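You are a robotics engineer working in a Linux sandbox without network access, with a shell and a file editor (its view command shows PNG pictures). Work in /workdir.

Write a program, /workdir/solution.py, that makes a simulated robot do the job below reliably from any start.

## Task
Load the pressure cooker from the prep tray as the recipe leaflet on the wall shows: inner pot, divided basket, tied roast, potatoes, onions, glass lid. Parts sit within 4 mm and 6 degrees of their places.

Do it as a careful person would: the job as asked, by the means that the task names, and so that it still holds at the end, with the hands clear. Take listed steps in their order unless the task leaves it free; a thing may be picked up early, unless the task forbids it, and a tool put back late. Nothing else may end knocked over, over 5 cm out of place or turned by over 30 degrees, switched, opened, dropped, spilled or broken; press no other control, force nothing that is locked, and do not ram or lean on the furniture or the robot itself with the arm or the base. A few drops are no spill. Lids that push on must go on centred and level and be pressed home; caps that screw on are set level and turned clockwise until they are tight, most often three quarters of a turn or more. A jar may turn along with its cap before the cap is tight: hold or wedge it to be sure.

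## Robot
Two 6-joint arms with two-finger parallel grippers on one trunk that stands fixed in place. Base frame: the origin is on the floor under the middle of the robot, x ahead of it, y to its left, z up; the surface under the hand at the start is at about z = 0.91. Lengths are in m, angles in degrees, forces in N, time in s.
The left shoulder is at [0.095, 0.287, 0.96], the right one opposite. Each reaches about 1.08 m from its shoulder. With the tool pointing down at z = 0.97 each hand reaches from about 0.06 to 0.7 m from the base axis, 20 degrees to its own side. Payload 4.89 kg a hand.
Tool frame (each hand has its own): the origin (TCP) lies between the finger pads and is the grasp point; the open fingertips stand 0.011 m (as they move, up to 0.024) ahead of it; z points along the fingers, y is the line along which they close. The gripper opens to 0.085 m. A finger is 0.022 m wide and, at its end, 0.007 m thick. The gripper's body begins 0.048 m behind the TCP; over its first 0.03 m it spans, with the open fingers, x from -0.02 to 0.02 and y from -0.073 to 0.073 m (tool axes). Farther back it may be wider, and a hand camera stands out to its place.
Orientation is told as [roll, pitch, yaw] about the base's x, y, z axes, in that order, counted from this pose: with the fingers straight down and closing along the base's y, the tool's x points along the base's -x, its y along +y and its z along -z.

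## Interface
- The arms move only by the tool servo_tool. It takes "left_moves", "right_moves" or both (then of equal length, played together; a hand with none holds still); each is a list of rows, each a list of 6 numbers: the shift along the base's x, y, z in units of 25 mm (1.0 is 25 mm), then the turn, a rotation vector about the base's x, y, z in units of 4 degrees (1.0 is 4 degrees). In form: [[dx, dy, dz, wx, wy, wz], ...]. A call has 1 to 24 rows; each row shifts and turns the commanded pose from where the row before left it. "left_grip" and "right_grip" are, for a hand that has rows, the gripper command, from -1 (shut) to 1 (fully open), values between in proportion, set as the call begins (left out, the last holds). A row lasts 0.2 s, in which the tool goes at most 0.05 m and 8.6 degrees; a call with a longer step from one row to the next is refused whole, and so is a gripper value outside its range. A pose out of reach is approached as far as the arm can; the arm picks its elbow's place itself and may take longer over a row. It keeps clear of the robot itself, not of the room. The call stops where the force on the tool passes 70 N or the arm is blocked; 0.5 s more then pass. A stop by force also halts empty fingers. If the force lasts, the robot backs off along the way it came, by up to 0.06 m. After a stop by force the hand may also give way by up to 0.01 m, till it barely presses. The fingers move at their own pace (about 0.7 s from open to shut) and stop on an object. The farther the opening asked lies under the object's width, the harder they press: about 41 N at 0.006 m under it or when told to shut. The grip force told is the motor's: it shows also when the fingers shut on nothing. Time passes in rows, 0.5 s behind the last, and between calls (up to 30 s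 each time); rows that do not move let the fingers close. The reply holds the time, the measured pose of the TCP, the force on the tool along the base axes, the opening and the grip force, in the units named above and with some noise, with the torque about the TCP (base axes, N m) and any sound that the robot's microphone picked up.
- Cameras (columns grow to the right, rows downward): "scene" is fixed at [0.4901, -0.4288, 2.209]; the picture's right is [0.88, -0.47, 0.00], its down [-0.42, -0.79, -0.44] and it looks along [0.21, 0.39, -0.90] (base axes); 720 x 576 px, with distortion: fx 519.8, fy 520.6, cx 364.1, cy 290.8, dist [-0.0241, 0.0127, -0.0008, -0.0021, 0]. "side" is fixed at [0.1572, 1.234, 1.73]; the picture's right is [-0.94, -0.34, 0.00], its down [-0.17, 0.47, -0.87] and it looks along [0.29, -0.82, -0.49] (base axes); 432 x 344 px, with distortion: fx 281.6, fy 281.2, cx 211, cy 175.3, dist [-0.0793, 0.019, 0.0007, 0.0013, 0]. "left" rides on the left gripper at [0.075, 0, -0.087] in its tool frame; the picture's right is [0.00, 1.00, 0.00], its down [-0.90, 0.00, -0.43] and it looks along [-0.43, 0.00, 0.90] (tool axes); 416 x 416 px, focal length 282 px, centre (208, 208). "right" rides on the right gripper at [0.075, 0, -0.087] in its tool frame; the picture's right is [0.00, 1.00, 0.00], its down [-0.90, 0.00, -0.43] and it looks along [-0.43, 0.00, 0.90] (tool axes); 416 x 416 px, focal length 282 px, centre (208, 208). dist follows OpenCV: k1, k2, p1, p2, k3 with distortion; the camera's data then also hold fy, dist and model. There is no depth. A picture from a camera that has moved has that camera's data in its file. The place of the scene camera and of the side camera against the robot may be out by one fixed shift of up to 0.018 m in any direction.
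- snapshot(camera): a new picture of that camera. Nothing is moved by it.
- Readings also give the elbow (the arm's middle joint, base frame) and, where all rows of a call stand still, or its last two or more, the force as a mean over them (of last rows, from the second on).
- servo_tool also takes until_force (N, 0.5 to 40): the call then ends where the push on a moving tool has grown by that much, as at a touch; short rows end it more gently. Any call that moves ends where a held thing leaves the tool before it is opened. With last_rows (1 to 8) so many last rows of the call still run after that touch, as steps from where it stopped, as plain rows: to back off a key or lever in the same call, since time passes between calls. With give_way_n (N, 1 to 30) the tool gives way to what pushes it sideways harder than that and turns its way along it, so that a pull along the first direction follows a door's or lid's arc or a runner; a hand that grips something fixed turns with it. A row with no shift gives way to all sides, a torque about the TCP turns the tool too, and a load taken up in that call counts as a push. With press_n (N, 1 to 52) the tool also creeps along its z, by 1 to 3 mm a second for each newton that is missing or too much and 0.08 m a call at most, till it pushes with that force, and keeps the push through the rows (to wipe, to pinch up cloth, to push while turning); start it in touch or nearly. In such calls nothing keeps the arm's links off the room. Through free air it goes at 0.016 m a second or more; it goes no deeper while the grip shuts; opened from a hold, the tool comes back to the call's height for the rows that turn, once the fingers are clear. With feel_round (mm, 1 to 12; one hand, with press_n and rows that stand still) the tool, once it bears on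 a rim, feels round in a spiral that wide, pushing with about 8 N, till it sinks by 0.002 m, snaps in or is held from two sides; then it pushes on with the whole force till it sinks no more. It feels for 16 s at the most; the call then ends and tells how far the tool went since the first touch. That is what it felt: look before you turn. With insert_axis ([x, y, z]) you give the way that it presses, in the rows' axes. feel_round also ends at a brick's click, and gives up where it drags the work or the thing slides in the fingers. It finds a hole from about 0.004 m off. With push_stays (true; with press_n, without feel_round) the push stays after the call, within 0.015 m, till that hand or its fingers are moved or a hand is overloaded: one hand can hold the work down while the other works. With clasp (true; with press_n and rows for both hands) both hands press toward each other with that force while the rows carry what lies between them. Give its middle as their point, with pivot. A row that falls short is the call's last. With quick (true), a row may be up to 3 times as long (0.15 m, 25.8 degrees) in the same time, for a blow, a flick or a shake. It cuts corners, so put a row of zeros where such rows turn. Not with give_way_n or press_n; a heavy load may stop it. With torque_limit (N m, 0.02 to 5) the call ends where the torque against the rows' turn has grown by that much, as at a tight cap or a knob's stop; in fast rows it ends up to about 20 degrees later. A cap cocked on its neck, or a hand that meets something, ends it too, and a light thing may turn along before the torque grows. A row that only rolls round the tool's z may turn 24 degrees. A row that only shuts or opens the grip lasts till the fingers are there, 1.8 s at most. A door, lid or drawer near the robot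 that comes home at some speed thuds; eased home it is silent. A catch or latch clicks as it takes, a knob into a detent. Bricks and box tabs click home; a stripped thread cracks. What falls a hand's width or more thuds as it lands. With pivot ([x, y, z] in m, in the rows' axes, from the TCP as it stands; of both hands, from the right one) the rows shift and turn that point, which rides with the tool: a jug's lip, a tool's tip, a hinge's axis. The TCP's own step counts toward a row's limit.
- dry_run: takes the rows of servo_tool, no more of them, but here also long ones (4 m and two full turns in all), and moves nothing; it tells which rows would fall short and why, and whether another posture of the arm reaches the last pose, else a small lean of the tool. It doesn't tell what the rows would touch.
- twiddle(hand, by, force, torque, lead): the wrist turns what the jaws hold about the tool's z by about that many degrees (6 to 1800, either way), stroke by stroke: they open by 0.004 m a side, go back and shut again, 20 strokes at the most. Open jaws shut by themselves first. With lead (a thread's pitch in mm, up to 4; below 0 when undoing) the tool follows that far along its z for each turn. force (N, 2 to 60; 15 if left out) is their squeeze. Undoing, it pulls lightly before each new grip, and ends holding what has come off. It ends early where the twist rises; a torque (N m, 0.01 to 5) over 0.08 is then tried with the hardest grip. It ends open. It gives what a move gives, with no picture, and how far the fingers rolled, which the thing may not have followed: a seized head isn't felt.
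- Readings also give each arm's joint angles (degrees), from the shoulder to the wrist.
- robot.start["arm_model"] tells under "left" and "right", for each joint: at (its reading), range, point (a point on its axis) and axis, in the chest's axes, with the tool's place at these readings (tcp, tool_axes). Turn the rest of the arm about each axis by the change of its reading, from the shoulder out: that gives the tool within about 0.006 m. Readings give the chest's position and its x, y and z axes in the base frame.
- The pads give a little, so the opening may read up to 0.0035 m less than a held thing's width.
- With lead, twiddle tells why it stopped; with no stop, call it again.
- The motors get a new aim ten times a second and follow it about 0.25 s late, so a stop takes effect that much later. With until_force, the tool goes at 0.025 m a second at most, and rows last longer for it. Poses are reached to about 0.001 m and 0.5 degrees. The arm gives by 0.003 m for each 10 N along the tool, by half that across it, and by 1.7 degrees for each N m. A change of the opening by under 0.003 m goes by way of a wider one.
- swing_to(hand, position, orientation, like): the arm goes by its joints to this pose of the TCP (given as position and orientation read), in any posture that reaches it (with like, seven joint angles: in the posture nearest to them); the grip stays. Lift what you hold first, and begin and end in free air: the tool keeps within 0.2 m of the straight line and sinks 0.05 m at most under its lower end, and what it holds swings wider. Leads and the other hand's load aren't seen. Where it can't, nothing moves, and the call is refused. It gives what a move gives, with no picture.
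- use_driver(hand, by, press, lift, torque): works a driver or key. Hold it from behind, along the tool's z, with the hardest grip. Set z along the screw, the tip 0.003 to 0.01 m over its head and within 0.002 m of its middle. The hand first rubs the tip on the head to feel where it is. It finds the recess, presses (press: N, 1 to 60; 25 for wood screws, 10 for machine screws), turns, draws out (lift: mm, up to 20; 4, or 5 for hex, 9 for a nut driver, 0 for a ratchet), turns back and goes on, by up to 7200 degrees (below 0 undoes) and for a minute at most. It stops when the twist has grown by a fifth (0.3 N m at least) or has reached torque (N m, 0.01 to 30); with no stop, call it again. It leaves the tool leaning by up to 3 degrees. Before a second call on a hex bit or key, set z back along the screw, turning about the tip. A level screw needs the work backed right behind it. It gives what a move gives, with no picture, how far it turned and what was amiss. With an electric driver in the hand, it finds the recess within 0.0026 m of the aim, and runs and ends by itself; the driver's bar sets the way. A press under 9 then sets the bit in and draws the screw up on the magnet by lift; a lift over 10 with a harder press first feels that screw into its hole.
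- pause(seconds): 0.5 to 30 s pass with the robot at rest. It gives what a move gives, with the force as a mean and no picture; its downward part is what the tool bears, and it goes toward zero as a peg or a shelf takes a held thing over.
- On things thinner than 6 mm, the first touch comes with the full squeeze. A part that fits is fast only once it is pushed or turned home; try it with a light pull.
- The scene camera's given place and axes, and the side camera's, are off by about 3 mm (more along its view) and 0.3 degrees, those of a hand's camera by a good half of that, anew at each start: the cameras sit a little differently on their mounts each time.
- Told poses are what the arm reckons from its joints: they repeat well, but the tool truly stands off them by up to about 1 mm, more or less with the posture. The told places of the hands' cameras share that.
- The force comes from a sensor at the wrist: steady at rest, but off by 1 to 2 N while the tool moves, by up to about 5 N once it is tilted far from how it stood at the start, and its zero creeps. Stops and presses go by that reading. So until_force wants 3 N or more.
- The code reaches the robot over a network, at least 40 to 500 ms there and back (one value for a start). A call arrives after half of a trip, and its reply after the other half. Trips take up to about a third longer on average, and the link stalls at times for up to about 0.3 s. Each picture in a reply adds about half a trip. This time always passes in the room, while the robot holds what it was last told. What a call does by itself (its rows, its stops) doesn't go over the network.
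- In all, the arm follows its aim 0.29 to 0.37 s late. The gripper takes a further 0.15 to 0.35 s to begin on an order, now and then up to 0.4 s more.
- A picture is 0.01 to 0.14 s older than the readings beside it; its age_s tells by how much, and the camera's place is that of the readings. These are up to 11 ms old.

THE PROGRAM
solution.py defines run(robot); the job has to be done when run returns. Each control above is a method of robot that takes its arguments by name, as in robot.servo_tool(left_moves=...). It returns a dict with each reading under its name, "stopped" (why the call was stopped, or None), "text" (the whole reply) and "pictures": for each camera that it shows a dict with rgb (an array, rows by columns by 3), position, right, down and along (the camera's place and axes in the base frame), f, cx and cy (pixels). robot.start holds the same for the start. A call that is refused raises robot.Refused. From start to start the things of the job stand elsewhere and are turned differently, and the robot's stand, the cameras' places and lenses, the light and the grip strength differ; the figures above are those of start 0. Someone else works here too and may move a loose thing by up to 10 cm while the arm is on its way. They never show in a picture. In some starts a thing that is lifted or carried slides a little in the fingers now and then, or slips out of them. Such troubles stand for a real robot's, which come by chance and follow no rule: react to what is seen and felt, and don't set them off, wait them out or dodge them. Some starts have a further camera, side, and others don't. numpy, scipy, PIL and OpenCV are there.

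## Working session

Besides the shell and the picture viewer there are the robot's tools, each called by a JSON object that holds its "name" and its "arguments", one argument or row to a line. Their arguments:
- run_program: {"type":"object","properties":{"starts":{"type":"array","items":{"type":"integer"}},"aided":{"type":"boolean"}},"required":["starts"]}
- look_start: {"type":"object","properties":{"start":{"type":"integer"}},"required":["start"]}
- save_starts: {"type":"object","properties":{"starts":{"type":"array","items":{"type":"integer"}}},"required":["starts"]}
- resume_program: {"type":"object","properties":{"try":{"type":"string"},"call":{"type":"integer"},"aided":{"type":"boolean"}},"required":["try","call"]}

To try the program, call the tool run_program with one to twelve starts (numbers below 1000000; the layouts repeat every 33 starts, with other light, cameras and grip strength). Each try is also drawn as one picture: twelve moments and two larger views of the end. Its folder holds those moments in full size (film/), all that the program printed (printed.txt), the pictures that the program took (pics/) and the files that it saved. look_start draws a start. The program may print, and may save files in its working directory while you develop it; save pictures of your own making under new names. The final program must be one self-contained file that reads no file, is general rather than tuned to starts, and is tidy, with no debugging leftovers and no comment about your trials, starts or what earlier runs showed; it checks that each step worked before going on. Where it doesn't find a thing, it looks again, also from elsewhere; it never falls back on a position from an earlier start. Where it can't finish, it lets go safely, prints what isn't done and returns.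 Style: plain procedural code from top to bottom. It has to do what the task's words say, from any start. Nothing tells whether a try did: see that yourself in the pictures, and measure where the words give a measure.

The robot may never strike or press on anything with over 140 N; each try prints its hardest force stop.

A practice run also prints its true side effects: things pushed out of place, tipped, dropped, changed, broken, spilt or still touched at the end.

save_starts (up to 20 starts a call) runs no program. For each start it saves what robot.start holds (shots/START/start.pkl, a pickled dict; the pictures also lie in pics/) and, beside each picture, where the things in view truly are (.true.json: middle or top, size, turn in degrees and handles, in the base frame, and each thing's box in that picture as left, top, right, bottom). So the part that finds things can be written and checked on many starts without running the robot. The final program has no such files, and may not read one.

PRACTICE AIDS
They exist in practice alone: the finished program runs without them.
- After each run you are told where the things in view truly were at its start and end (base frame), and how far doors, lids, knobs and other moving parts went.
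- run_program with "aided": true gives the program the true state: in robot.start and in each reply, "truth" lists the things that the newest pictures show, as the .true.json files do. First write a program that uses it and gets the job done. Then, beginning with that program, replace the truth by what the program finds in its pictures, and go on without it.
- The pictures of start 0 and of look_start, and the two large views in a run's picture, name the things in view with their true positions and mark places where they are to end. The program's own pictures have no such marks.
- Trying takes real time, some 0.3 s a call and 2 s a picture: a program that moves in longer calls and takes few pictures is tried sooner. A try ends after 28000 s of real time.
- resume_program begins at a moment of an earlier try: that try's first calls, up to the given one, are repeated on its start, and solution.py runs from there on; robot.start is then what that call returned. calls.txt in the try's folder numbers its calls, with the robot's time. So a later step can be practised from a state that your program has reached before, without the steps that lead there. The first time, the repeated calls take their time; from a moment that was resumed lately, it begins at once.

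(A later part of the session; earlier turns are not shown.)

{"name": "run_program", "arguments": {
  "starts": [694,697,701,705,707,708,712,714,715,718,720,725],
  "aided": false
}}

```text
start 694: the program ran to its end; ended at 928 s after 414 calls; force stops 0; side effects: none; picture: runs/055_start694/film.png
truly, at the start (base frame, m): inner pot middle [0.428, 0.713, 0.992], turned -81.0 degrees; roasting basket middle [0.416, 0.45, 0.977], turned 93.0 degrees; basket divider middle [0.408, 0.224, 0.955], turned -89.0 degrees; basket divider middle [0.409, 0.179, 0.955], turned -89.0 degrees; tied roast middle [0.409, 0.106, 0.942], turned 3.0 degrees; red potato middle [0.365, 0.021, 0.935], turned -89.0 degrees; white onion middle [0.455, 0.022, 0.936], turned -89.0 degrees; red potato middle [0.459, -0.052, 0.935], turned -92.0 degrees; white onion middle [0.455, -0.279, 0.932], turned -137.0 degrees; glass lid middle [0.705, 0.656, 0.935], turned -90.0 degrees; prep tray middle [0.409, 0.194, 0.921], turned -89.0 degrees; rice paddle middle [0.568, -0.063, 0.915], turned -87.0 degrees; plus key middle [0.557, 0.321, 1.068], slid to -0.0 (shut 0.0, open 0.002); minus key middle [0.56, 0.409, 1.068], slid to -0.0 (shut 0.0, open 0.002); steam key middle [0.557, 0.329, 1.022], slid to -0.0 (shut 0.0, open 0.002); meat key middle [0.558, 0.365, 1.022], slid to -0.0 (shut 0.0, open 0.002)
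truly, at the end (base frame, m): inner pot middle [0.715, 0.36, 1.078], turned -92.0 degrees; roasting basket middle [0.716, 0.36, 1.065], turned 88.0 degrees; basket divider middle [0.717, 0.395, 1.055], turned -92.0 degrees; basket divider middle [0.714, 0.325, 1.055], turned -92.0 degrees; tied roast middle [0.715, 0.36, 1.042], turned -5.0 degrees; red potato middle [0.739, 0.295, 1.035], turned -152.0 degrees; white onion middle [0.743, 0.422, 1.036], turned -17.0 degrees; red potato middle [0.688, 0.299, 1.035], turned -158.0 degrees; white onion middle [0.693, 0.425, 1.036], turned -23.0 degrees; glass lid middle [0.715, 0.36, 1.179], turned -92.0 degrees; cancel key middle [0.559, 0.391, 0.961], slid to -0.0 (shut 0.0, open 0.002)
truly, parts that move: plus key slides from 0 (shut) to 2 (open) mm: -0 at the start, -0 to -0 on the way, -0 at the end; minus key slides from 0 (shut) to 2 (open) mm: -0 at the start, -0 to -0 on the way, -0 at the end; steam key slides from 0 (shut) to 2 (open) mm: -0 at the start, -0 to -0 on the way, -0 at the end; meat key slides from 0 (shut) to 2 (open) mm: -0 at the start, -0 to -0 on the way, -0 at the end; rice key slides from 0 (shut) to 2 (open) mm: -0 at the start, -0 to -0 on the way, -0 at the end; warm key slides from 0 (shut) to 2 (open) mm: -0 at the start, -0 to -0 on the way, -0 at the end; box near outer flap turns from 0 (shut) to 150 (open) degrees: 6.4 at the start, 6.4 to 6.4 on the way, 6.4 at the end; box front inner flap turns from 0 (shut) to 150 (open) degrees: -0 at the start, -0 to -0 on the way, -0 at the end
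The cooker is loaded.

start 697: the program ran to its end; ended at 1033 s after 484 calls; force stops 0; side effects: none; picture: runs/055_start697/film.png
truly, at the start (base frame, m): inner pot middle [0.48, 0.715, 0.992], turned -82.0 degrees; roasting basket middle [0.465, 0.345, 0.979], turned -90.0 degrees; basket divider middle [0.465, 0.205, 0.955], turned -90.0 degrees; basket divider middle [0.465, 0.16, 0.955], turned -90.0 degrees; tied roast middle [0.465, 0.087, 0.942], turned 2.0 degrees; red potato middle [0.42, 0.003, 0.935], turned -90.0 degrees; white onion middle [0.51, 0.003, 0.936], turned -90.0 degrees; red potato middle [0.34, -0.099, 0.932], turned 15.0 degrees; white onion middle [0.478, -0.177, 0.932], turned -68.0 degrees; glass lid middle [0.755, 0.656, 0.935], turned -90.0 degrees; minus key middle [0.61, 0.409, 1.068], slid to -0.0 (shut 0.0, open 0.002); plus key middle [0.607, 0.321, 1.068], slid to -0.0 (shut 0.0, open 0.002); rice key middle [0.61, 0.401, 1.022], slid to -0.0 (shut 0.0, open 0.002); meat key middle [0.608, 0.365, 1.022], slid to -0.0 (shut 0.0, open 0.002); steam key middle [0.607, 0.329, 1.022], slid to -0.0 (shut 0.0, open 0.002); sear key middle [0.61, 0.401, 0.993], slid to -0.0 (shut 0.0, open 0.002)
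truly, at the end (base frame, m): inner pot middle [0.765, 0.36, 1.078], turned -91.0 degrees; roasting basket middle [0.765, 0.36, 1.065], turned -92.0 degrees; basket divider middle [0.766, 0.395, 1.055], turned -92.0 degrees; basket divider middle [0.764, 0.324, 1.055], turned -92.0 degrees; tied roast middle [0.764, 0.36, 1.042], turned -2.0 degrees; red potato middle [0.789, 0.297, 1.035], turned -168.0 degrees; white onion middle [0.794, 0.423, 1.036], turned -16.0 degrees; red potato middle [0.738, 0.296, 1.035], turned -104.0 degrees; white onion middle [0.743, 0.425, 1.036], turned 70.0 degrees; glass lid middle [0.765, 0.36, 1.179], turned -91.0 degrees; rice key middle [0.609, 0.401, 1.022], slid to -0.0 (shut 0.0, open 0.002); meat key middle [0.608, 0.365, 1.022], slid to -0.0 (shut 0.0, open 0.002); steam key middle [0.607, 0.329, 1.022], slid to -0.0 (shut 0.0, open 0.002); sear key middle [0.609, 0.401, 0.993], slid to -0.0 (shut 0.0, open 0.002); slow key middle [0.608, 0.365, 0.993], slid to -0.0 (shut 0.0, open 0.002); warm key middle [0.607, 0.329, 0.993], slid to -0.0 (shut 0.0, open 0.002)
truly, parts that move: minus key slides from 0 (shut) to 2 (open) mm: -0 at the start, -0 to -0 on the way, -0 at the end; plus key slides from 0 (shut) to 2 (open) mm: -0 at the start, -0 to -0 on the way, -0 at the end; rice key slides from 0 (shut) to 2 (open) mm: -0 at the start, -0 to -0 on the way, -0 at the end; meat key slides from 0 (shut) to 2 (open) mm: -0 at the start, -0 to -0 on the way, -0 at the end; steam key slides from 0 (shut) to 2 (open) mm: -0 at the start, -0 to -0 on the way, -0 at the end; sear key slides from 0 (shut) to 2 (open) mm: -0 at the start, -0 to -0 on the way, -0 at the end; pot sensor slides from 0 (shut) to 4 (open) mm: -0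 at the start, -0 to -0 on the way, -0 at the end; slow key slides from 0 (shut) to 2 (open) mm: -0 at the start, -0 to -0 on the way, -0 at the end
The cooker is loaded.

start 701: the program ran to its end; ended at 1313 s after 608 calls; force stops 0; side effects: none; picture: runs/055_start701/film.png
truly, at the start (base frame, m): inner pot middle [0.528, 0.451, 0.992], turned -83.0 degrees; roasting basket middle [0.508, 0.096, 0.979], turned -90.0 degrees; basket divider middle [0.509, -0.044, 0.955], turned -90.0 degrees; basket divider middle [0.509, -0.089, 0.955], turned -90.0 degrees; tied roast middle [0.509, -0.162, 0.942], turned 2.0 degrees; red potato middle [0.465, -0.246, 0.935], turned -90.0 degrees; white onion middle [0.555, -0.245, 0.936], turned -90.0 degrees; red potato middle [0.472, -0.45, 0.931], turned -170.0 degrees; white onion middle [0.585, -0.461, 0.932], turned -1.0 degrees; glass lid middle [0.804, 0.406, 0.935], turned -90.0 degrees; minus key middle [0.66, 0.159, 1.068], slid to -0.0 (shut 0.0, open 0.002); plus key middle [0.657, 0.071, 1.068], slid to -0.0 (shut 0.0, open 0.002); meat key middle [0.658, 0.115, 1.022], slid to -0.0 (shut 0.0, open 0.002); rice key middle [0.66, 0.151, 1.022], slid to -0.0 (shut 0.0, open 0.002); steam key middle [0.657, 0.079, 1.022], slid to -0.0 (shut 0.0, open 0.002); slow key middle [0.658, 0.115, 0.993], slid to -0.0 (shut 0.0, open 0.002)
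truly, at the end (base frame, m): inner pot middle [0.815, 0.11, 1.078], turned -92.0 degrees; roasting basket middle [0.816, 0.11, 1.065], turned -93.0 degrees; basket divider middle [0.813, 0.074, 1.055], turned -93.0 degrees; basket divider middle [0.817, 0.145, 1.055], turned -93.0 degrees; tied roast middle [0.815, 0.109, 1.042], turned -3.0 degrees; red potato middle [0.839, 0.046, 1.035], turned -168.0 degrees; white onion middle [0.792, 0.174, 1.036], turned 10.0 degrees; red potato middle [0.786, 0.048, 1.035], turned 51.0 degrees; white onion middle [0.844, 0.172, 1.036], turned -8.0 degrees; glass lid middle [0.815, 0.11, 1.179], turned -92.0 degrees
truly, parts that move: minus key slides from 0 (shut) to 2 (open) mm: -0 at the start, -0 to -0 on the way, -0 at the end; plus key slides from 0 (shut) to 2 (open) mm: -0 at the start, -0 to -0 on the way, -0 at the end; meat key slides from 0 (shut) to 2 (open) mm: -0 at the start, -0 to -0 on the way, -0 at the end; rice key slides from 0 (shut) to 2 (open) mm: -0 at the start, -0 to -0 on the way, -0 at the end; steam key slides from 0 (shut) to 2 (open) mm: -0 at the start, -0 to -0 on the way, -0 at the end; slow key slides from 0 (shut) to 2 (open) mm: -0 at the start, -0 to -0 on the way, -0 at the end; box front inner flap turns from 0 (shut) to 150 (open) degrees: -0 at the start, -0 to -0 on the way, -0 at the end; box near outer flap turns from 0 (shut) to 150 (open) degrees: 6.4 at the start, 6.4 to 6.4 on the way, 6.4 at the end
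roast: the roast has rolled in the fingers and would not land square
The cooker is loaded.

start 705: the program ran to its end; ended at 899 s after 403 calls; force stops 0; side effects: none; picture: runs/055_start705/film.png
truly, at the start (base frame, m): inner pot middle [0.525, 0.743, 0.992], turned 89.0 degrees; roasting basket middle [0.472, 0.423, 0.979], turned 175.0 degrees; basket divider middle [0.515, 0.255, 0.955], turned -90.0 degrees; basket divider middle [0.515, 0.21, 0.955], turned -90.0 degrees; tied roast middle [0.515, 0.137, 0.942], turned 2.0 degrees; red potato middle [0.47, 0.053, 0.935], turned -90.0 degrees; white onion middle [0.568, -0.144, 0.932], turned 63.0 degrees; red potato middle [0.486, -0.101, 0.931], turned -116.0 degrees; white onion middle [0.56, -0.015, 0.936], turned -20.0 degrees; glass lid middle [0.805, 0.706, 0.935], turned -90.0 degrees; rice paddle middle [0.668, -0.013, 0.915], turned -87.0 degrees; prep tray middle [0.515, 0.225, 0.921], turned -90.0 degrees; plus key middle [0.657, 0.371, 1.068], slid to -0.0 (shut 0.0, open 0.002)
truly, at the end (base frame, m): inner pot middle [0.815, 0.409, 1.078], turned 89.0 degrees; roasting basket middle [0.815, 0.409, 1.065], turned 89.0 degrees; basket divider middle [0.814, 0.374, 1.055], turned -92.0 degrees; basket divider middle [0.815, 0.444, 1.055], turned -92.0 degrees; tied roast middle [0.814, 0.409, 1.042], turned -1.0 degrees; red potato middle [0.838, 0.346, 1.035], turned -177.0 degrees; white onion middle [0.791, 0.475, 1.036], turned 175.0 degrees; red potato middle [0.788, 0.346, 1.035], turned 132.0 degrees; white onion middle [0.842, 0.472, 1.036], turned 54.0 degrees; glass lid middle [0.815, 0.409, 1.179], turned -92.0 degrees
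truly, parts that move: plus key slides from 0 (shut) to 2 (open) mm: -0 at the start, -0 to -0 on the way, -0 at the end; minus key slides from 0 (shut) to 2 (open) mm: -0 at the start, -0 to -0 on the way, -0 at the end; meat key slides from 0 (shut) to 2 (open) mm: -0 at the start, -0 to -0 on the way, -0 at the end; rice key slides from 0 (shut) to 2 (open) mm: -0 at the start, -0 to -0 on the way, -0 at the end; steam key slides from 0 (shut) to 2 (open) mm: -0 at the start, -0 to -0 on the way, -0 at the end; sear key slides from 0 (shut) to 2 (open) mm: -0 at the start, -0 to -0 on the way, -0 at the end; slow key slides from 0 (shut) to 2 (open) mm: -0 at the start, -0 to -0 on the way, -0 at the end; pot sensor slides from 0 (shut) to 4 (open) mm: -0 at the start, -0 to 4 on the way, 4 at the end
The cooker is loaded.

start 707: the program ran to its end; ended at 1230 s after 487 calls; force stops 0; side effects: none; picture: runs/055_start707/film.png
truly, at the start (base frame, m): inner pot middle [0.53, 0.465, 0.992], turned -82.0 degrees; roasting basket middle [0.499, 0.156, 0.979], turned 73.0 degrees; basket divider middle [0.515, -0.045, 0.955], turned -90.0 degrees; basket divider middle [0.515, -0.09, 0.955], turned -90.0 degrees; tied roast middle [0.515, -0.163, 0.942], turned 2.0 degrees; red potato middle [0.47, -0.247, 0.935], turned -90.0 degrees; white onion middle [0.56, -0.247, 0.936], turned -90.0 degrees; red potato middle [0.555, -0.42, 0.931], turned 157.0 degrees; white onion middle [0.56, -0.315, 0.936], turned -20.0 degrees; glass lid middle [0.804, 0.406, 0.935], turned -90.0 degrees; minus key middle [0.66, 0.159, 1.068], slid to -0.0 (shut 0.0, open 0.002); plus key middle [0.657, 0.071, 1.068], slid to -0.0 (shut 0.0, open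 0.002); rice key middle [0.66, 0.151, 1.022], slid to -0.0 (shut 0.0, open 0.002); meat key middle [0.658, 0.115, 1.022], slid to -0.0 (shut 0.0, open 0.002); steam key middle [0.657, 0.079, 1.022], slid to -0.0 (shut 0.0, open 0.002); sear key middle [0.66, 0.151, 0.993], slid to -0.0 (shut 0.0, open 0.002)
truly, at the end (base frame, m): inner pot middle [0.815, 0.11, 1.078], turned -92.0 degrees; roasting basket middle [0.816, 0.11, 1.065], turned 87.0 degrees; basket divider middle [0.817, 0.146, 1.055], turned -93.0 degrees; basket divider middle [0.813, 0.075, 1.055], turned -93.0 degrees; tied roast middle [0.816, 0.111, 1.042], turned -3.0 degrees; red potato middle [0.837, 0.046, 1.035], turned -174.0 degrees; white onion middle [0.793, 0.174, 1.036], turned 36.0 degrees; red potato middle [0.789, 0.047, 1.035], turned 53.0 degrees; white onion middle [0.843, 0.173, 1.036], turned 7.0 degrees; glass lid middle [0.816, 0.11, 1.179], turned -93.0 degrees
truly, parts that move: minus key slides from 0 (shut) to 2 (open) mm: -0 at the start, -0 to -0 on the way, -0 at the end; plus key slides from 0 (shut) to 2 (open) mm: -0 at the start, -0 to -0 on the way, -0 at the end; rice key slides from 0 (shut) to 2 (open) mm: -0 at the start, -0 to -0 on the way, -0 at the end; meat key slides from 0 (shut) to 2 (open) mm: -0 at the start, -0 to -0 on the way, -0 at the end; steam key slides from 0 (shut) to 2 (open) mm: -0 at the start, -0 to -0 on the way, -0 at the end; sear key slides from 0 (shut) to 2 (open) mm: -0 at the start, -0 to -0 on the way, -0 at the end; box front inner flap turns from 0 (shut) to 150 (open) degrees: -0 at the start, -0 to -0 on the way, -0 at the end; box near outer flap turns from 0 (shut) to 150 (open) degrees: 6.4 at the start, 6.4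 to 6.4 on the way, 6.4 at the end
first potato: the potato is no longer where it was seen
The cooker is loaded.

start 708: the program ran to its end; ended at 1160 s after 537 calls; force stops 0; side effects: none; picture: runs/055_start708/film.png
truly, at the start (base frame, m): inner pot middle [0.477, 0.756, 0.992], turned -83.0 degrees; roasting basket middle [0.465, 0.395, 0.979], turned -90.0 degrees; basket divider middle [0.465, 0.255, 0.955], turned -90.0 degrees; basket divider middle [0.465, 0.21, 0.955], turned -90.0 degrees; tied roast middle [0.465, 0.137, 0.942], turned 2.0 degrees; red potato middle [0.42, 0.053, 0.935], turned -90.0 degrees; white onion middle [0.389, -0.118, 0.932], turned 34.0 degrees; red potato middle [0.49, -0.169, 0.931], turned -37.0 degrees; white onion middle [0.524, -0.022, 0.936], turned 43.0 degrees; glass lid middle [0.755, 0.706, 0.935], turned -90.0 degrees; minus key middle [0.61, 0.459, 1.068], slid to -0.0 (shut 0.0, open 0.002); rice key middle [0.61, 0.451, 1.022], slid to -0.0 (shut 0.0, open 0.002); meat key middle [0.608, 0.415, 1.022], slid to -0.0 (shut 0.0, open 0.002); sear key middle [0.61, 0.451, 0.993], slid to -0.0 (shut 0.0, open 0.002); steam key middle [0.607, 0.379, 1.022], slid to -0.0 (shut 0.0, open 0.002); slow key middle [0.608, 0.415, 0.993], slid to -0.0 (shut 0.0, open 0.002)
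truly, at the end (base frame, m): inner pot middle [0.765, 0.411, 1.078], turned -92.0 degrees; roasting basket middle [0.764, 0.41, 1.065], turned -92.0 degrees; basket divider middle [0.763, 0.375, 1.055], turned -92.0 degrees; basket divider middle [0.765, 0.445, 1.055], turned -92.0 degrees; tied roast middle [0.764, 0.408, 1.042], turned -2.0 degrees; red potato middle [0.786, 0.345, 1.035], turned -180.0 degrees; white onion middle [0.741, 0.475, 1.036], turned 147.0 degrees; red potato middle [0.735, 0.345, 1.035], turned -154.0 degrees; white onion middle [0.791, 0.473, 1.036], turned 121.0 degrees; glass lid middle [0.765, 0.411, 1.179], turned -92.0 degrees; rice key middle [0.61, 0.451, 1.022], slid to -0.0 (shut 0.0, open 0.002); meat key middle [0.608, 0.415, 1.022], slid to -0.0 (shut 0.0, open 0.002); steam key middle [0.607, 0.379, 1.022], slid to -0.0 (shut 0.0, open 0.002); sear key middle [0.61, 0.451, 0.993], slid to -0.0 (shut 0.0, open 0.002); slow key middle [0.608, 0.415, 0.993], slid to -0.0 (shut 0.0, open 0.002); warm key middle [0.607, 0.379, 0.993], slid to -0.0 (shut 0.0, open 0.002)
truly, parts that move: minus key slides from 0 (shut) to 2 (open) mm: -0 at the start, -0 to -0 on the way, -0 at the end; rice key slides from 0 (shut) to 2 (open) mm: -0 at the start, -0 to -0 on the way, -0 at the end; meat key slides from 0 (shut) to 2 (open) mm: -0 at the start, -0 to -0 on the way, -0 at the end; sear key slides from 0 (shut) to 2 (open) mm: -0 at the start, -0 to -0 on the way, -0 at the end; steam key slides from 0 (shut) to 2 (open) mm: -0 at the start, -0 to -0 on the way, -0 at the end; slow key slides from 0 (shut) to 2 (open) mm: -0 at the start, -0 to -0 on the way, -0 at the end; plus key slides from 0 (shut) to 2 (open) mm: -0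 at the start, -0 to -0 on the way, -0 at the end; pot sensor slides from 0 (shut) to 4 (open) mm: -0 at the start, -0 to -0 on the way, -0 at the end
The cooker is loaded.

start 712: the program ran to its end; ended at 1143 s after 493 calls; force stops 0; side effects: none; picture: runs/055_start712/film.png
truly, at the start (base frame, m): inner pot middle [0.488, 0.668, 0.992], turned -86.0 degrees; roasting basket middle [0.447, 0.365, 0.979], turned 21.0 degrees; basket divider middle [0.465, 0.155, 0.955], turned -90.0 degrees; basket divider middle [0.465, 0.11, 0.955], turned -90.0 degrees; tied roast middle [0.465, 0.037, 0.942], turned 2.0 degrees; red potato middle [0.42, -0.047, 0.935], turned -90.0 degrees; white onion middle [0.51, -0.047, 0.936], turned -90.0 degrees; red potato middle [0.49, -0.294, 0.931], turned 95.0 degrees; white onion middle [0.509, -0.21, 0.932], turned 163.0 degrees; glass lid middle [0.755, 0.606, 0.935], turned -90.0 degrees; minus key middle [0.61, 0.359, 1.068], slid to -0.0 (shut 0.0, open 0.002); plus key middle [0.607, 0.271, 1.068], slid to -0.0 (shut 0.0, open 0.002); prep tray middle [0.465, 0.125, 0.921], turned -90.0 degrees; meat key middle [0.608, 0.315, 1.022], slid to -0.0 (shut 0.0, open 0.002); rice key middle [0.61, 0.351, 1.022], slid to -0.0 (shut 0.0, open 0.002); steam key middle [0.607, 0.279, 1.022], slid to -0.0 (shut 0.0, open 0.002)
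truly, at the end (base frame, m): inner pot middle [0.764, 0.309, 1.078], turned -93.0 degrees; roasting basket middle [0.765, 0.309, 1.065], turned 88.0 degrees; basket divider middle [0.766, 0.345, 1.055], turned -91.0 degrees; basket divider middle [0.764, 0.274, 1.055], turned -92.0 degrees; tied roast middle [0.766, 0.31, 1.042], turned -3.0 degrees; red potato middle [0.788, 0.245, 1.035], turned -169.0 degrees; white onion middle [0.792, 0.373, 1.036], turned -15.0 degrees; red potato middle [0.738, 0.245, 1.035], turned 24.0 degrees; white onion middle [0.741, 0.374, 1.036], turned -84.0 degrees; glass lid middle [0.764, 0.309, 1.179], turned -93.0 degrees; rice key middle [0.61, 0.351, 1.022], slid to -0.0 (shut 0.0, open 0.002); meat key middle [0.608, 0.315, 1.022], slid to -0.0 (shut 0.0, open 0.002); sear key middle [0.61, 0.351, 0.993], slid to -0.0 (shut 0.0, open 0.002); steam key middle [0.607, 0.279, 1.022], slid to -0.0 (shut 0.0, open 0.002)
truly, parts that move: minus key slides from 0 (shut) to 2 (open) mm: -0 at the start, -0 to -0 on the way, -0 at the end; plus key slides from 0 (shut) to 2 (open) mm: -0 at the start, -0 to -0 on the way, -0 at the end; meat key slides from 0 (shut) to 2 (open) mm: -0 at the start, -0 to -0 on the way, -0 at the end; rice key slides from 0 (shut) to 2 (open) mm: -0 at the start, -0 to -0 on the way, -0 at the end; steam key slides from 0 (shut) to 2 (open) mm: -0 at the start, -0 to -0 on the way, -0 at the end; slow key slides from 0 (shut) to 2 (open) mm: -0 at the start, -0 to -0 on the way, -0 at the end; box near outer flap turns from 0 (shut) to 150 (open) degrees: 6.4 at the start, 6.4 to 6.4 on the way, 6.4 at the end; box front inner flap turns from 0 (shut) to 150 (open) degrees: -0 at the start, -0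 to -0 on the way, -0 at the end
inner pot: the inner pot is not held as it should be
The cooker is loaded.

start 714: the program ran to its end; ended at 1350 s after 528 calls; force stops 0; side effects: none; picture: runs/055_start714/film.png
truly, at the start (base frame, m): inner pot middle [0.53, 0.465, 0.992], turned -82.0 degrees; roasting basket middle [0.482, 0.218, 0.977], turned -91.0 degrees; basket divider middle [0.515, -0.045, 0.955], turned -90.0 degrees; basket divider middle [0.515, -0.09, 0.955], turned -90.0 degrees; tied roast middle [0.515, -0.163, 0.942], turned 2.0 degrees; red potato middle [0.47, -0.247, 0.935], turned -90.0 degrees; white onion middle [0.56, -0.247, 0.936], turned -90.0 degrees; red potato middle [0.469, -0.426, 0.931], turned -68.0 degrees; white onion middle [0.56, -0.315, 0.936], turned -20.0 degrees; glass lid middle [0.804, 0.406, 0.935], turned -90.0 degrees; plus key middle [0.657, 0.071, 1.068], slid to -0.0 (shut 0.0, open 0.002); minus key middle [0.66, 0.159, 1.068], slid to -0.0 (shut 0.0, open 0.002); steam key middle [0.657, 0.079, 1.022], slid to -0.0 (shut 0.0, open 0.002); meat key middle [0.658, 0.115, 1.022], slid to -0.0 (shut 0.0, open 0.002); rice key middle [0.66, 0.151, 1.022], slid to -0.0 (shut 0.0, open 0.002); warm key middle [0.657, 0.079, 0.993], slid to -0.0 (shut 0.0, open 0.002)
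truly, at the end (base frame, m): inner pot middle [0.816, 0.111, 1.078], turned -91.0 degrees; roasting basket middle [0.815, 0.109, 1.065], turned -92.0 degrees; basket divider middle [0.814, 0.074, 1.055], turned -92.0 degrees; basket divider middle [0.816, 0.145, 1.055], turned -92.0 degrees; tied roast middle [0.815, 0.109, 1.042], turned -3.0 degrees; red potato middle [0.837, 0.045, 1.035], turned -163.0 degrees; white onion middle [0.791, 0.174, 1.036], turned 24.0 degrees; red potato middle [0.786, 0.047, 1.035], turned 172.0 degrees; white onion middle [0.841, 0.172, 1.036], turned 113.0 degrees; glass lid middle [0.816, 0.111, 1.179], turned -90.0 degrees
truly, parts that move: plus key slides from 0 (shut) to 2 (open) mm: -0 at the start, -0 to -0 on the way, -0 at the end; minus key slides from 0 (shut) to 2 (open) mm: -0 at the start, -0 to -0 on the way, -0 at the end; steam key slides from 0 (shut) to 2 (open) mm: -0 at the start, -0 to -0 on the way, -0 at the end; meat key slides from 0 (shut) to 2 (open) mm: -0 at the start, -0 to -0 on the way, -0 at the end; rice key slides from 0 (shut) to 2 (open) mm: -0 at the start, -0 to -0 on the way, -0 at the end; warm key slides from 0 (shut) to 2 (open) mm: -0 at the start, -0 to -0 on the way, -0 at the end; box front inner flap turns from 0 (shut) to 150 (open) degrees: -0 at the start, -0 to -0 on the way, -0 at the end; box near outer flap turns from 0 (shut) to 150 (open) degrees: 6.4 at the start, 6.4 to 6.4 on the way, 6.4 at the end
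first onion: the onion is no longer where it was seen
The cooker is loaded.

start 715: the program ran to its end; ended at 1250 s after 513 calls; force stops 0; side effects: none; picture: runs/055_start715/film.png
truly, at the start (base frame, m): inner pot middle [0.48, 0.715, 0.992], turned -82.0 degrees; roasting basket middle [0.425, 0.442, 0.977], turned 162.0 degrees; basket divider middle [0.45, 0.215, 0.955], turned -91.0 degrees; basket divider middle [0.449, 0.17, 0.955], turned -91.0 degrees; tied roast middle [0.447, 0.097, 0.942], turned 1.0 degrees; red potato middle [0.4, 0.014, 0.935], turned -91.0 degrees; white onion middle [0.49, 0.012, 0.936], turned -91.0 degrees; red potato middle [0.487, -0.226, 0.931], turned 83.0 degrees; white onion middle [0.503, -0.127, 0.932], turned 101.0 degrees; glass lid middle [0.755, 0.656, 0.935], turned -90.0 degrees; prep tray middle [0.449, 0.185, 0.921], turned -91.0 degrees; rice paddle middle [0.618, -0.063, 0.915], turned -87.0 degrees; plus key middle [0.607, 0.321, 1.068], slid to -0.0 (shut 0.0, open 0.002); minus key middle [0.61, 0.409, 1.068], slid to -0.0 (shut 0.0, open 0.002); steam key middle [0.607, 0.329, 1.022], slid to -0.0 (shut 0.0, open 0.002); meat key middle [0.608, 0.365, 1.022], slid to -0.0 (shut 0.0, open 0.002)
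truly, at the end (base frame, m): inner pot middle [0.766, 0.36, 1.078], turned -92.0 degrees; roasting basket middle [0.766, 0.36, 1.065], turned 89.0 degrees; basket divider middle [0.767, 0.395, 1.055], turned -92.0 degrees; basket divider middle [0.765, 0.325, 1.055], turned -92.0 degrees; tied roast middle [0.767, 0.36, 1.042], turned -5.0 degrees; red potato middle [0.79, 0.296, 1.035], turned -172.0 degrees; white onion middle [0.792, 0.424, 1.036], turned -19.0 degrees; red potato middle [0.74, 0.298, 1.035], turned -37.0 degrees; white onion middle [0.743, 0.424, 1.036], turned -139.0 degrees; glass lid middle [0.766, 0.36, 1.179], turned -92.0 degrees; rice key middle [0.61, 0.401, 1.022], slid to -0.0 (shut 0.0, open 0.002); meat key middle [0.608, 0.365, 1.022], slid to -0.0 (shut 0.0, open 0.002); steam key middle [0.607, 0.329, 1.022], slid to -0.0 (shut 0.0, open 0.002); sear key middle [0.61, 0.401, 0.993], slid to -0.0 (shut 0.0, open 0.002); slow key middle [0.608, 0.365, 0.993], slid to -0.0 (shut 0.0, open 0.002); warm key middle [0.607, 0.329, 0.993], slid to -0.0 (shut 0.0, open 0.002)
truly, parts that move: plus key slides from 0 (shut) to 2 (open) mm: -0 at the start, -0 to -0 on the way, -0 at the end; minus key slides from 0 (shut) to 2 (open) mm: -0 at the start, -0 to -0 on the way, -0 at the end; steam key slides from 0 (shut) to 2 (open) mm: -0 at the start, -0 to -0 on the way, -0 at the end; meat key slides from 0 (shut) to 2 (open) mm: -0 at the start, -0 to -0 on the way, -0 at the end; rice key slides from 0 (shut) to 2 (open) mm: -0 at the start, -0 to -0 on the way, -0 at the end; warm key slides from 0 (shut) to 2 (open) mm: -0 at the start, -0 to -0 on the way, -0 at the end; sear key slides from 0 (shut) to 2 (open) mm: -0 at the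 start, -0 to -0 on the way, -0 at the end; pot sensor slides from 0 (shut) to 4 (open) mm: -0 at the start, -0 to 4 on the way, 4 at the end
inner pot: the pot has slid in the fingers as far as its lip
roast: the roast has rolled in the fingers and would not land square
roast: stopped in row 6 (left hand): the held thing left the tool; the commanded pose is now the measured one
roast: not seen in its place
second potato: the potato is no longer where it was seen
The cooker is loaded.

start 718: the program ran to its end; ended at 319 s after 101 calls; force stops 0; side effects: inner pot on the floor; picture: runs/055_start718/film.png
truly, at the start (base frame, m): inner pot middle [0.529, 0.461, 0.992], turned -82.0 degrees; roasting basket middle [0.485, 0.177, 0.977], turned -94.0 degrees; basket divider middle [0.513, -0.037, 0.955], turned -90.0 degrees; basket divider middle [0.513, -0.082, 0.955], turned -90.0 degrees; tied roast middle [0.528, -0.138, 0.942], turned -175.0 degrees; red potato middle [0.468, -0.239, 0.935], turned -90.0 degrees; white onion middle [0.548, -0.41, 0.932], turned 25.0 degrees; red potato middle [0.539, -0.495, 0.931], turned 90.0 degrees; white onion middle [0.577, -0.307, 0.936], turned 175.0 degrees; glass lid middle [0.804, 0.406, 0.935], turned -90.0 degrees; minus key middle [0.66, 0.159, 1.068], slid to -0.0 (shut 0.0, open 0.002); plus key middle [0.657, 0.072, 1.068], slid to -0.0 (shut 0.0, open 0.002); rice key middle [0.66, 0.151, 1.022], slid to -0.0 (shut 0.0, open 0.002); meat key middle [0.658, 0.116, 1.022], slid to -0.0 (shut 0.0, open 0.002); steam key middle [0.657, 0.08, 1.022], slid to -0.0 (shut 0.0, open 0.002); sear key middle [0.66, 0.151, 0.993], slid to -0.0 (shut 0.0, open 0.002)
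truly, at the end (base frame, m): inner pot middle [0.283, 0.265, 0.115], turned -33.0 degrees; roasting basket middle [0.488, 0.177, 0.977], turned -91.0 degrees; basket divider middle [0.513, -0.037, 0.955], turned -90.0 degrees; basket divider middle [0.513, -0.082, 0.955], turned -90.0 degrees; tied roast middle [0.528, -0.138, 0.942], turned -175.0 degrees; red potato middle [0.468, -0.239, 0.935], turned -90.0 degrees; white onion middle [0.548, -0.41, 0.932], turned 25.0 degrees; red potato middle [0.539, -0.495, 0.931], turned 90.0 degrees; white onion middle [0.577, -0.307, 0.936], turned 175.0 degrees; glass lid middle [0.804, 0.406, 0.935], turned -90.0 degrees
truly, parts that move: minus key slides from 0 (shut) to 2 (open) mm: -0 at the start, -0 to -0 on the way, -0 at the end; plus key slides from 0 (shut) to 2 (open) mm: -0 at the start, -0 to -0 on the way, -0 at the end; rice key slides from 0 (shut) to 2 (open) mm: -0 at the start, -0 to -0 on the way, -0 at the end; meat key slides from 0 (shut) to 2 (open) mm: -0 at the start, -0 to -0 on the way, -0 at the end; steam key slides from 0 (shut) to 2 (open) mm: -0 at the start, -0 to -0 on the way, -0 at the end; sear key slides from 0 (shut) to 2 (open) mm: -0 at the start, -0 to -0 on the way, -0 at the end; box front inner flap turns from 0 (shut) to 150 (open) degrees: -0 at the start, -0 to -0 on the way, -0 at the end; box near outer flap turns from 0 (shut) to 150 (open) degrees: 6.4 at the start, 6.4 to 6.4 on the way, 6.4 at the end
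inner pot: the pot hangs too low to pass over the cooker
While putting the inner pot back: stopped in row 19 (left hand): the held thing left the tool; the commanded pose is now the measured one
inner pot: not seen in its place
inner pot: not seen in its place
Stopping: no inner pot is to be seen
Not done: inner pot, basket, left divider, right divider, roast, first potato, second potato, first onion, second onion, lid

start 720: the program ran to its end; ended at 469 s after 188 calls; force stops 0; side effects: none; picture: runs/055_start720/film.png
truly, at the start (base frame, m): inner pot middle [0.48, 0.815, 0.992], turned -82.0 degrees; roasting basket middle [0.465, 0.445, 0.979], turned -90.0 degrees; basket divider middle [0.465, 0.305, 0.955], turned -90.0 degrees; basket divider middle [0.465, 0.26, 0.955], turned -90.0 degrees; tied roast middle [0.465, 0.187, 0.942], turned 2.0 degrees; red potato middle [0.42, 0.103, 0.935], turned -90.0 degrees; white onion middle [0.51, 0.103, 0.936], turned -90.0 degrees; red potato middle [0.363, -0.046, 0.931], turned -37.0 degrees; white onion middle [0.497, -0.057, 0.932], turned -16.0 degrees; glass lid middle [0.755, 0.756, 0.935], turned -90.0 degrees; rice paddle middle [0.618, 0.037, 0.915], turned -87.0 degrees; prep tray middle [0.465, 0.275, 0.921], turned -90.0 degrees; plus key middle [0.607, 0.421, 1.068], slid to -0.0 (shut 0.0, open 0.002)
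truly, at the end (base frame, m): inner pot middle [0.765, 0.459, 1.078], turned -92.0 degrees; roasting basket middle [0.767, 0.459, 1.065], turned -92.0 degrees; basket divider middle [0.465, 0.349, 0.926], turned 90.0 degrees; basket divider middle [0.768, 0.494, 1.055], turned -92.0 degrees; tied roast middle [0.465, 0.187, 0.942], turned 2.0 degrees; red potato middle [0.42, 0.103, 0.935], turned -90.0 degrees; white onion middle [0.51, 0.103, 0.936], turned -90.0 degrees; red potato middle [0.363, -0.046, 0.931], turned -37.0 degrees; white onion middle [0.497, -0.057, 0.932], turned -16.0 degrees; glass lid middle [0.755, 0.756, 0.935], turned -90.0 degrees; rice key middle [0.61, 0.501, 1.022], slid to -0.0 (shut 0.0, open 0.002); meat key middle [0.608, 0.465, 1.022], slid to -0.0 (shut 0.0, open 0.002); steam key middle [0.607, 0.429, 1.022], slid to -0.0 (shut 0.0, open 0.002); sear key middle [0.61, 0.501, 0.993], slid to -0.0 (shut 0.0, open 0.002); slow key middle [0.608, 0.465, 0.993], slid to -0.0 (shut 0.0, open 0.002); warm key middle [0.607, 0.429, 0.993], slid to -0.0 (shut 0.0, open 0.002)
truly, parts that move: plus key slides from 0 (shut) to 2 (open) mm: -0 at the start, -0 to -0 on the way, -0 at the end; minus key slides from 0 (shut) to 2 (open) mm: -0 at the start, -0 to -0 on the way, -0 at the end; steam key slides from 0 (shut) to 2 (open) mm: -0 at the start, -0 to -0 on the way, -0 at the end; meat key slides from 0 (shut) to 2 (open) mm: -0 at the start, -0 to -0 on the way, -0 at the end; rice key slides from 0 (shut) to 2 (open) mm: -0 at the start, -0 to -0 on the way, -0 at the end; warm key slides from 0 (shut) to 2 (open) mm: -0 at the start, -0 to -0 on the way, -0 at the end; sear key slides from 0 (shut) to 2 (open) mm: -0 at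 the start, -0 to -0 on the way, -0 at the end; pot sensor slides from 0 (shut) to 4 (open) mm: -0 at the start, -0 to 4 on the way, 4 at the end
right divider: stopped in row 10 (left hand): the held thing left the tool; the commanded pose is now the measured one
right divider: not seen in its place
right divider: the divider is no longer where it was seen
right divider: the divider is no longer where it was seen
right divider: the divider is no longer where it was seen
right divider: the divider is no longer where it was seen
right divider: the divider is no longer where it was seen
right divider: the divider is no longer where it was seen
right divider: the divider is no longer where it was seen
Not done: right divider, roast, first potato, second potato, first onion, second onion, lid

start 725: the program ran to its end; ended at 932 s after 415 calls; force stops 0; side effects: none; picture: runs/055_start725/film.png
truly, at the start (base frame, m): inner pot middle [0.43, 0.695, 0.992], turned -85.0 degrees; roasting basket middle [0.412, 0.44, 0.977], turned 83.0 degrees; basket divider middle [0.415, 0.205, 0.955], turned -90.0 degrees; basket divider middle [0.415, 0.16, 0.955], turned -90.0 degrees; tied roast middle [0.415, 0.087, 0.942], turned 2.0 degrees; red potato middle [0.37, 0.003, 0.935], turned -90.0 degrees; white onion middle [0.46, 0.003, 0.936], turned -90.0 degrees; red potato middle [0.403, -0.153, 0.931], turned 175.0 degrees; white onion middle [0.464, -0.195, 0.932], turned 41.0 degrees; glass lid middle [0.705, 0.656, 0.935], turned -90.0 degrees; minus key middle [0.56, 0.409, 1.068], slid to -0.0 (shut 0.0, open 0.002); plus key middle [0.557, 0.321, 1.068], slid to -0.0 (shut 0.0, open 0.002); rice key middle [0.56, 0.401, 1.022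], slid to -0.0 (shut 0.0, open 0.002); meat key middle [0.558, 0.365, 1.022], slid to -0.0 (shut 0.0, open 0.002); steam key middle [0.557, 0.329, 1.022], slid to -0.0 (shut 0.0, open 0.002); sear key middle [0.56, 0.401, 0.993], slid to -0.0 (shut 0.0, open 0.002)
truly, at the end (base frame, m): inner pot middle [0.716, 0.36, 1.078], turned -92.0 degrees; roasting basket middle [0.715, 0.359, 1.065], turned 88.0 degrees; basket divider middle [0.717, 0.394, 1.055], turned -92.0 degrees; basket divider middle [0.714, 0.324, 1.055], turned -92.0 degrees; tied roast middle [0.717, 0.359, 1.042], turned -3.0 degrees; red potato middle [0.737, 0.294, 1.035], turned -167.0 degrees; white onion middle [0.743, 0.421, 1.036], turned -17.0 degrees; red potato middle [0.686, 0.295, 1.035], turned 68.0 degrees; white onion middle [0.693, 0.423, 1.036], turned 155.0 degrees; glass lid middle [0.716, 0.36, 1.179], turned -92.0 degrees; rice key middle [0.56, 0.401, 1.022], slid to -0.0 (shut 0.0, open 0.002); meat key middle [0.558, 0.365, 1.022], slid to -0.0 (shut 0.0, open 0.002); steam key middle [0.557, 0.329, 1.022], slid to -0.0 (shut 0.0, open 0.002); sear key middle [0.56, 0.401, 0.993], slid to -0.0 (shut 0.0, open 0.002); warm key middle [0.557, 0.329, 0.993], slid to -0.0 (shut 0.0, open 0.002)
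truly, parts that move: minus key slides from 0 (shut) to 2 (open) mm: -0 at the start, -0 to -0 on the way, -0 at the end; plus key slides from 0 (shut) to 2 (open) mm: -0 at the start, -0 to -0 on the way, -0 at the end; rice key slides from 0 (shut) to 2 (open) mm: -0 at the start, -0 to -0 on the way, -0 at the end; meat key slides from 0 (shut) to 2 (open) mm: -0 at the start, -0 to -0 on the way, -0 at the end; steam key slides from 0 (shut) to 2 (open) mm: -0 at the start, -0 to -0 on the way, -0 at the end; sear key slides from 0 (shut) to 2 (open) mm: -0 at the start, -0 to -0 on the way, -0 at the end; box near outer flap turns from 0 (shut) to 150 (open) degrees: 6.4 at the start, 6.4 to 6.4 on the way, 6.4 at the end; box front inner flap turns from 0 (shut) to 150 (open) degrees: -0 at the start, -0 to -0 on the way, -0 at the end
roast: the roast has rolled in the fingers and would not land square
The cooker is loaded.
```

```bash
cd /workdir; ls; ls runs/055_start718 runs/055_start720; cat runs/055_start718/printed.txt; cat runs/055_start718/calls.txt | tail -40
```

```text
dev
pics
runs
shots
solution.py
start0
view
runs/055_start718:
calls.txt
film
film.png
pics
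printed.txt
solution.py

runs/055_start720:
calls.txt
film
film.png
pics
printed.txt
solution.py
inner pot: the pot hangs too low to pass over the cooker
While putting the inner pot back: stopped in row 19 (left hand): the held thing left the tool; the commanded pose is now the measured one
inner pot: not seen in its place
inner pot: not seen in its place
Stopping: no inner pot is to be seen
Not done: inner pot, basket, left divider, right divider, roast, first potato, second potato, first onion, second onion, lid
62 190.9 s servo_tool
63 191.1 s snapshot
64 195.8 s servo_tool
65 201.8 s servo_tool
66 203.8 s servo_tool
67 204.0 s snapshot
68 207.5 s servo_tool
69 207.7 s snapshot
70 212.6 s servo_tool
71 232.3 s servo_tool
72 232.4 s snapshot
73 233.9 s servo_tool
74 239.5 s servo_tool
75 241.3 s servo_tool
76 241.5 s snapshot
77 245.0 s servo_tool
78 245.2 s snapshot
79 248.7 s servo_tool
80 248.9 s snapshot
81 252.8 s servo_tool
82 258.7 s servo_tool
83 261.2 s servo_tool
84 261.4 s snapshot
85 264.9 s servo_tool
86 265.0 s snapshot
87 270.4 s servo_tool
88 285.8 s servo_tool
89 289.2 s servo_tool
90 289.4 s snapshot
91 292.9 s servo_tool
92 293.1 s snapshot
93 296.6 s servo_tool
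94 296.8 s snapshot
95 300.1 s servo_tool
96 306.1 s servo_tool
97 309.1 s servo_tool
98 309.3 s snapshot
99 312.8 s servo_tool
100 313.0 s snapshot
101 318.5 s servo_tool
```

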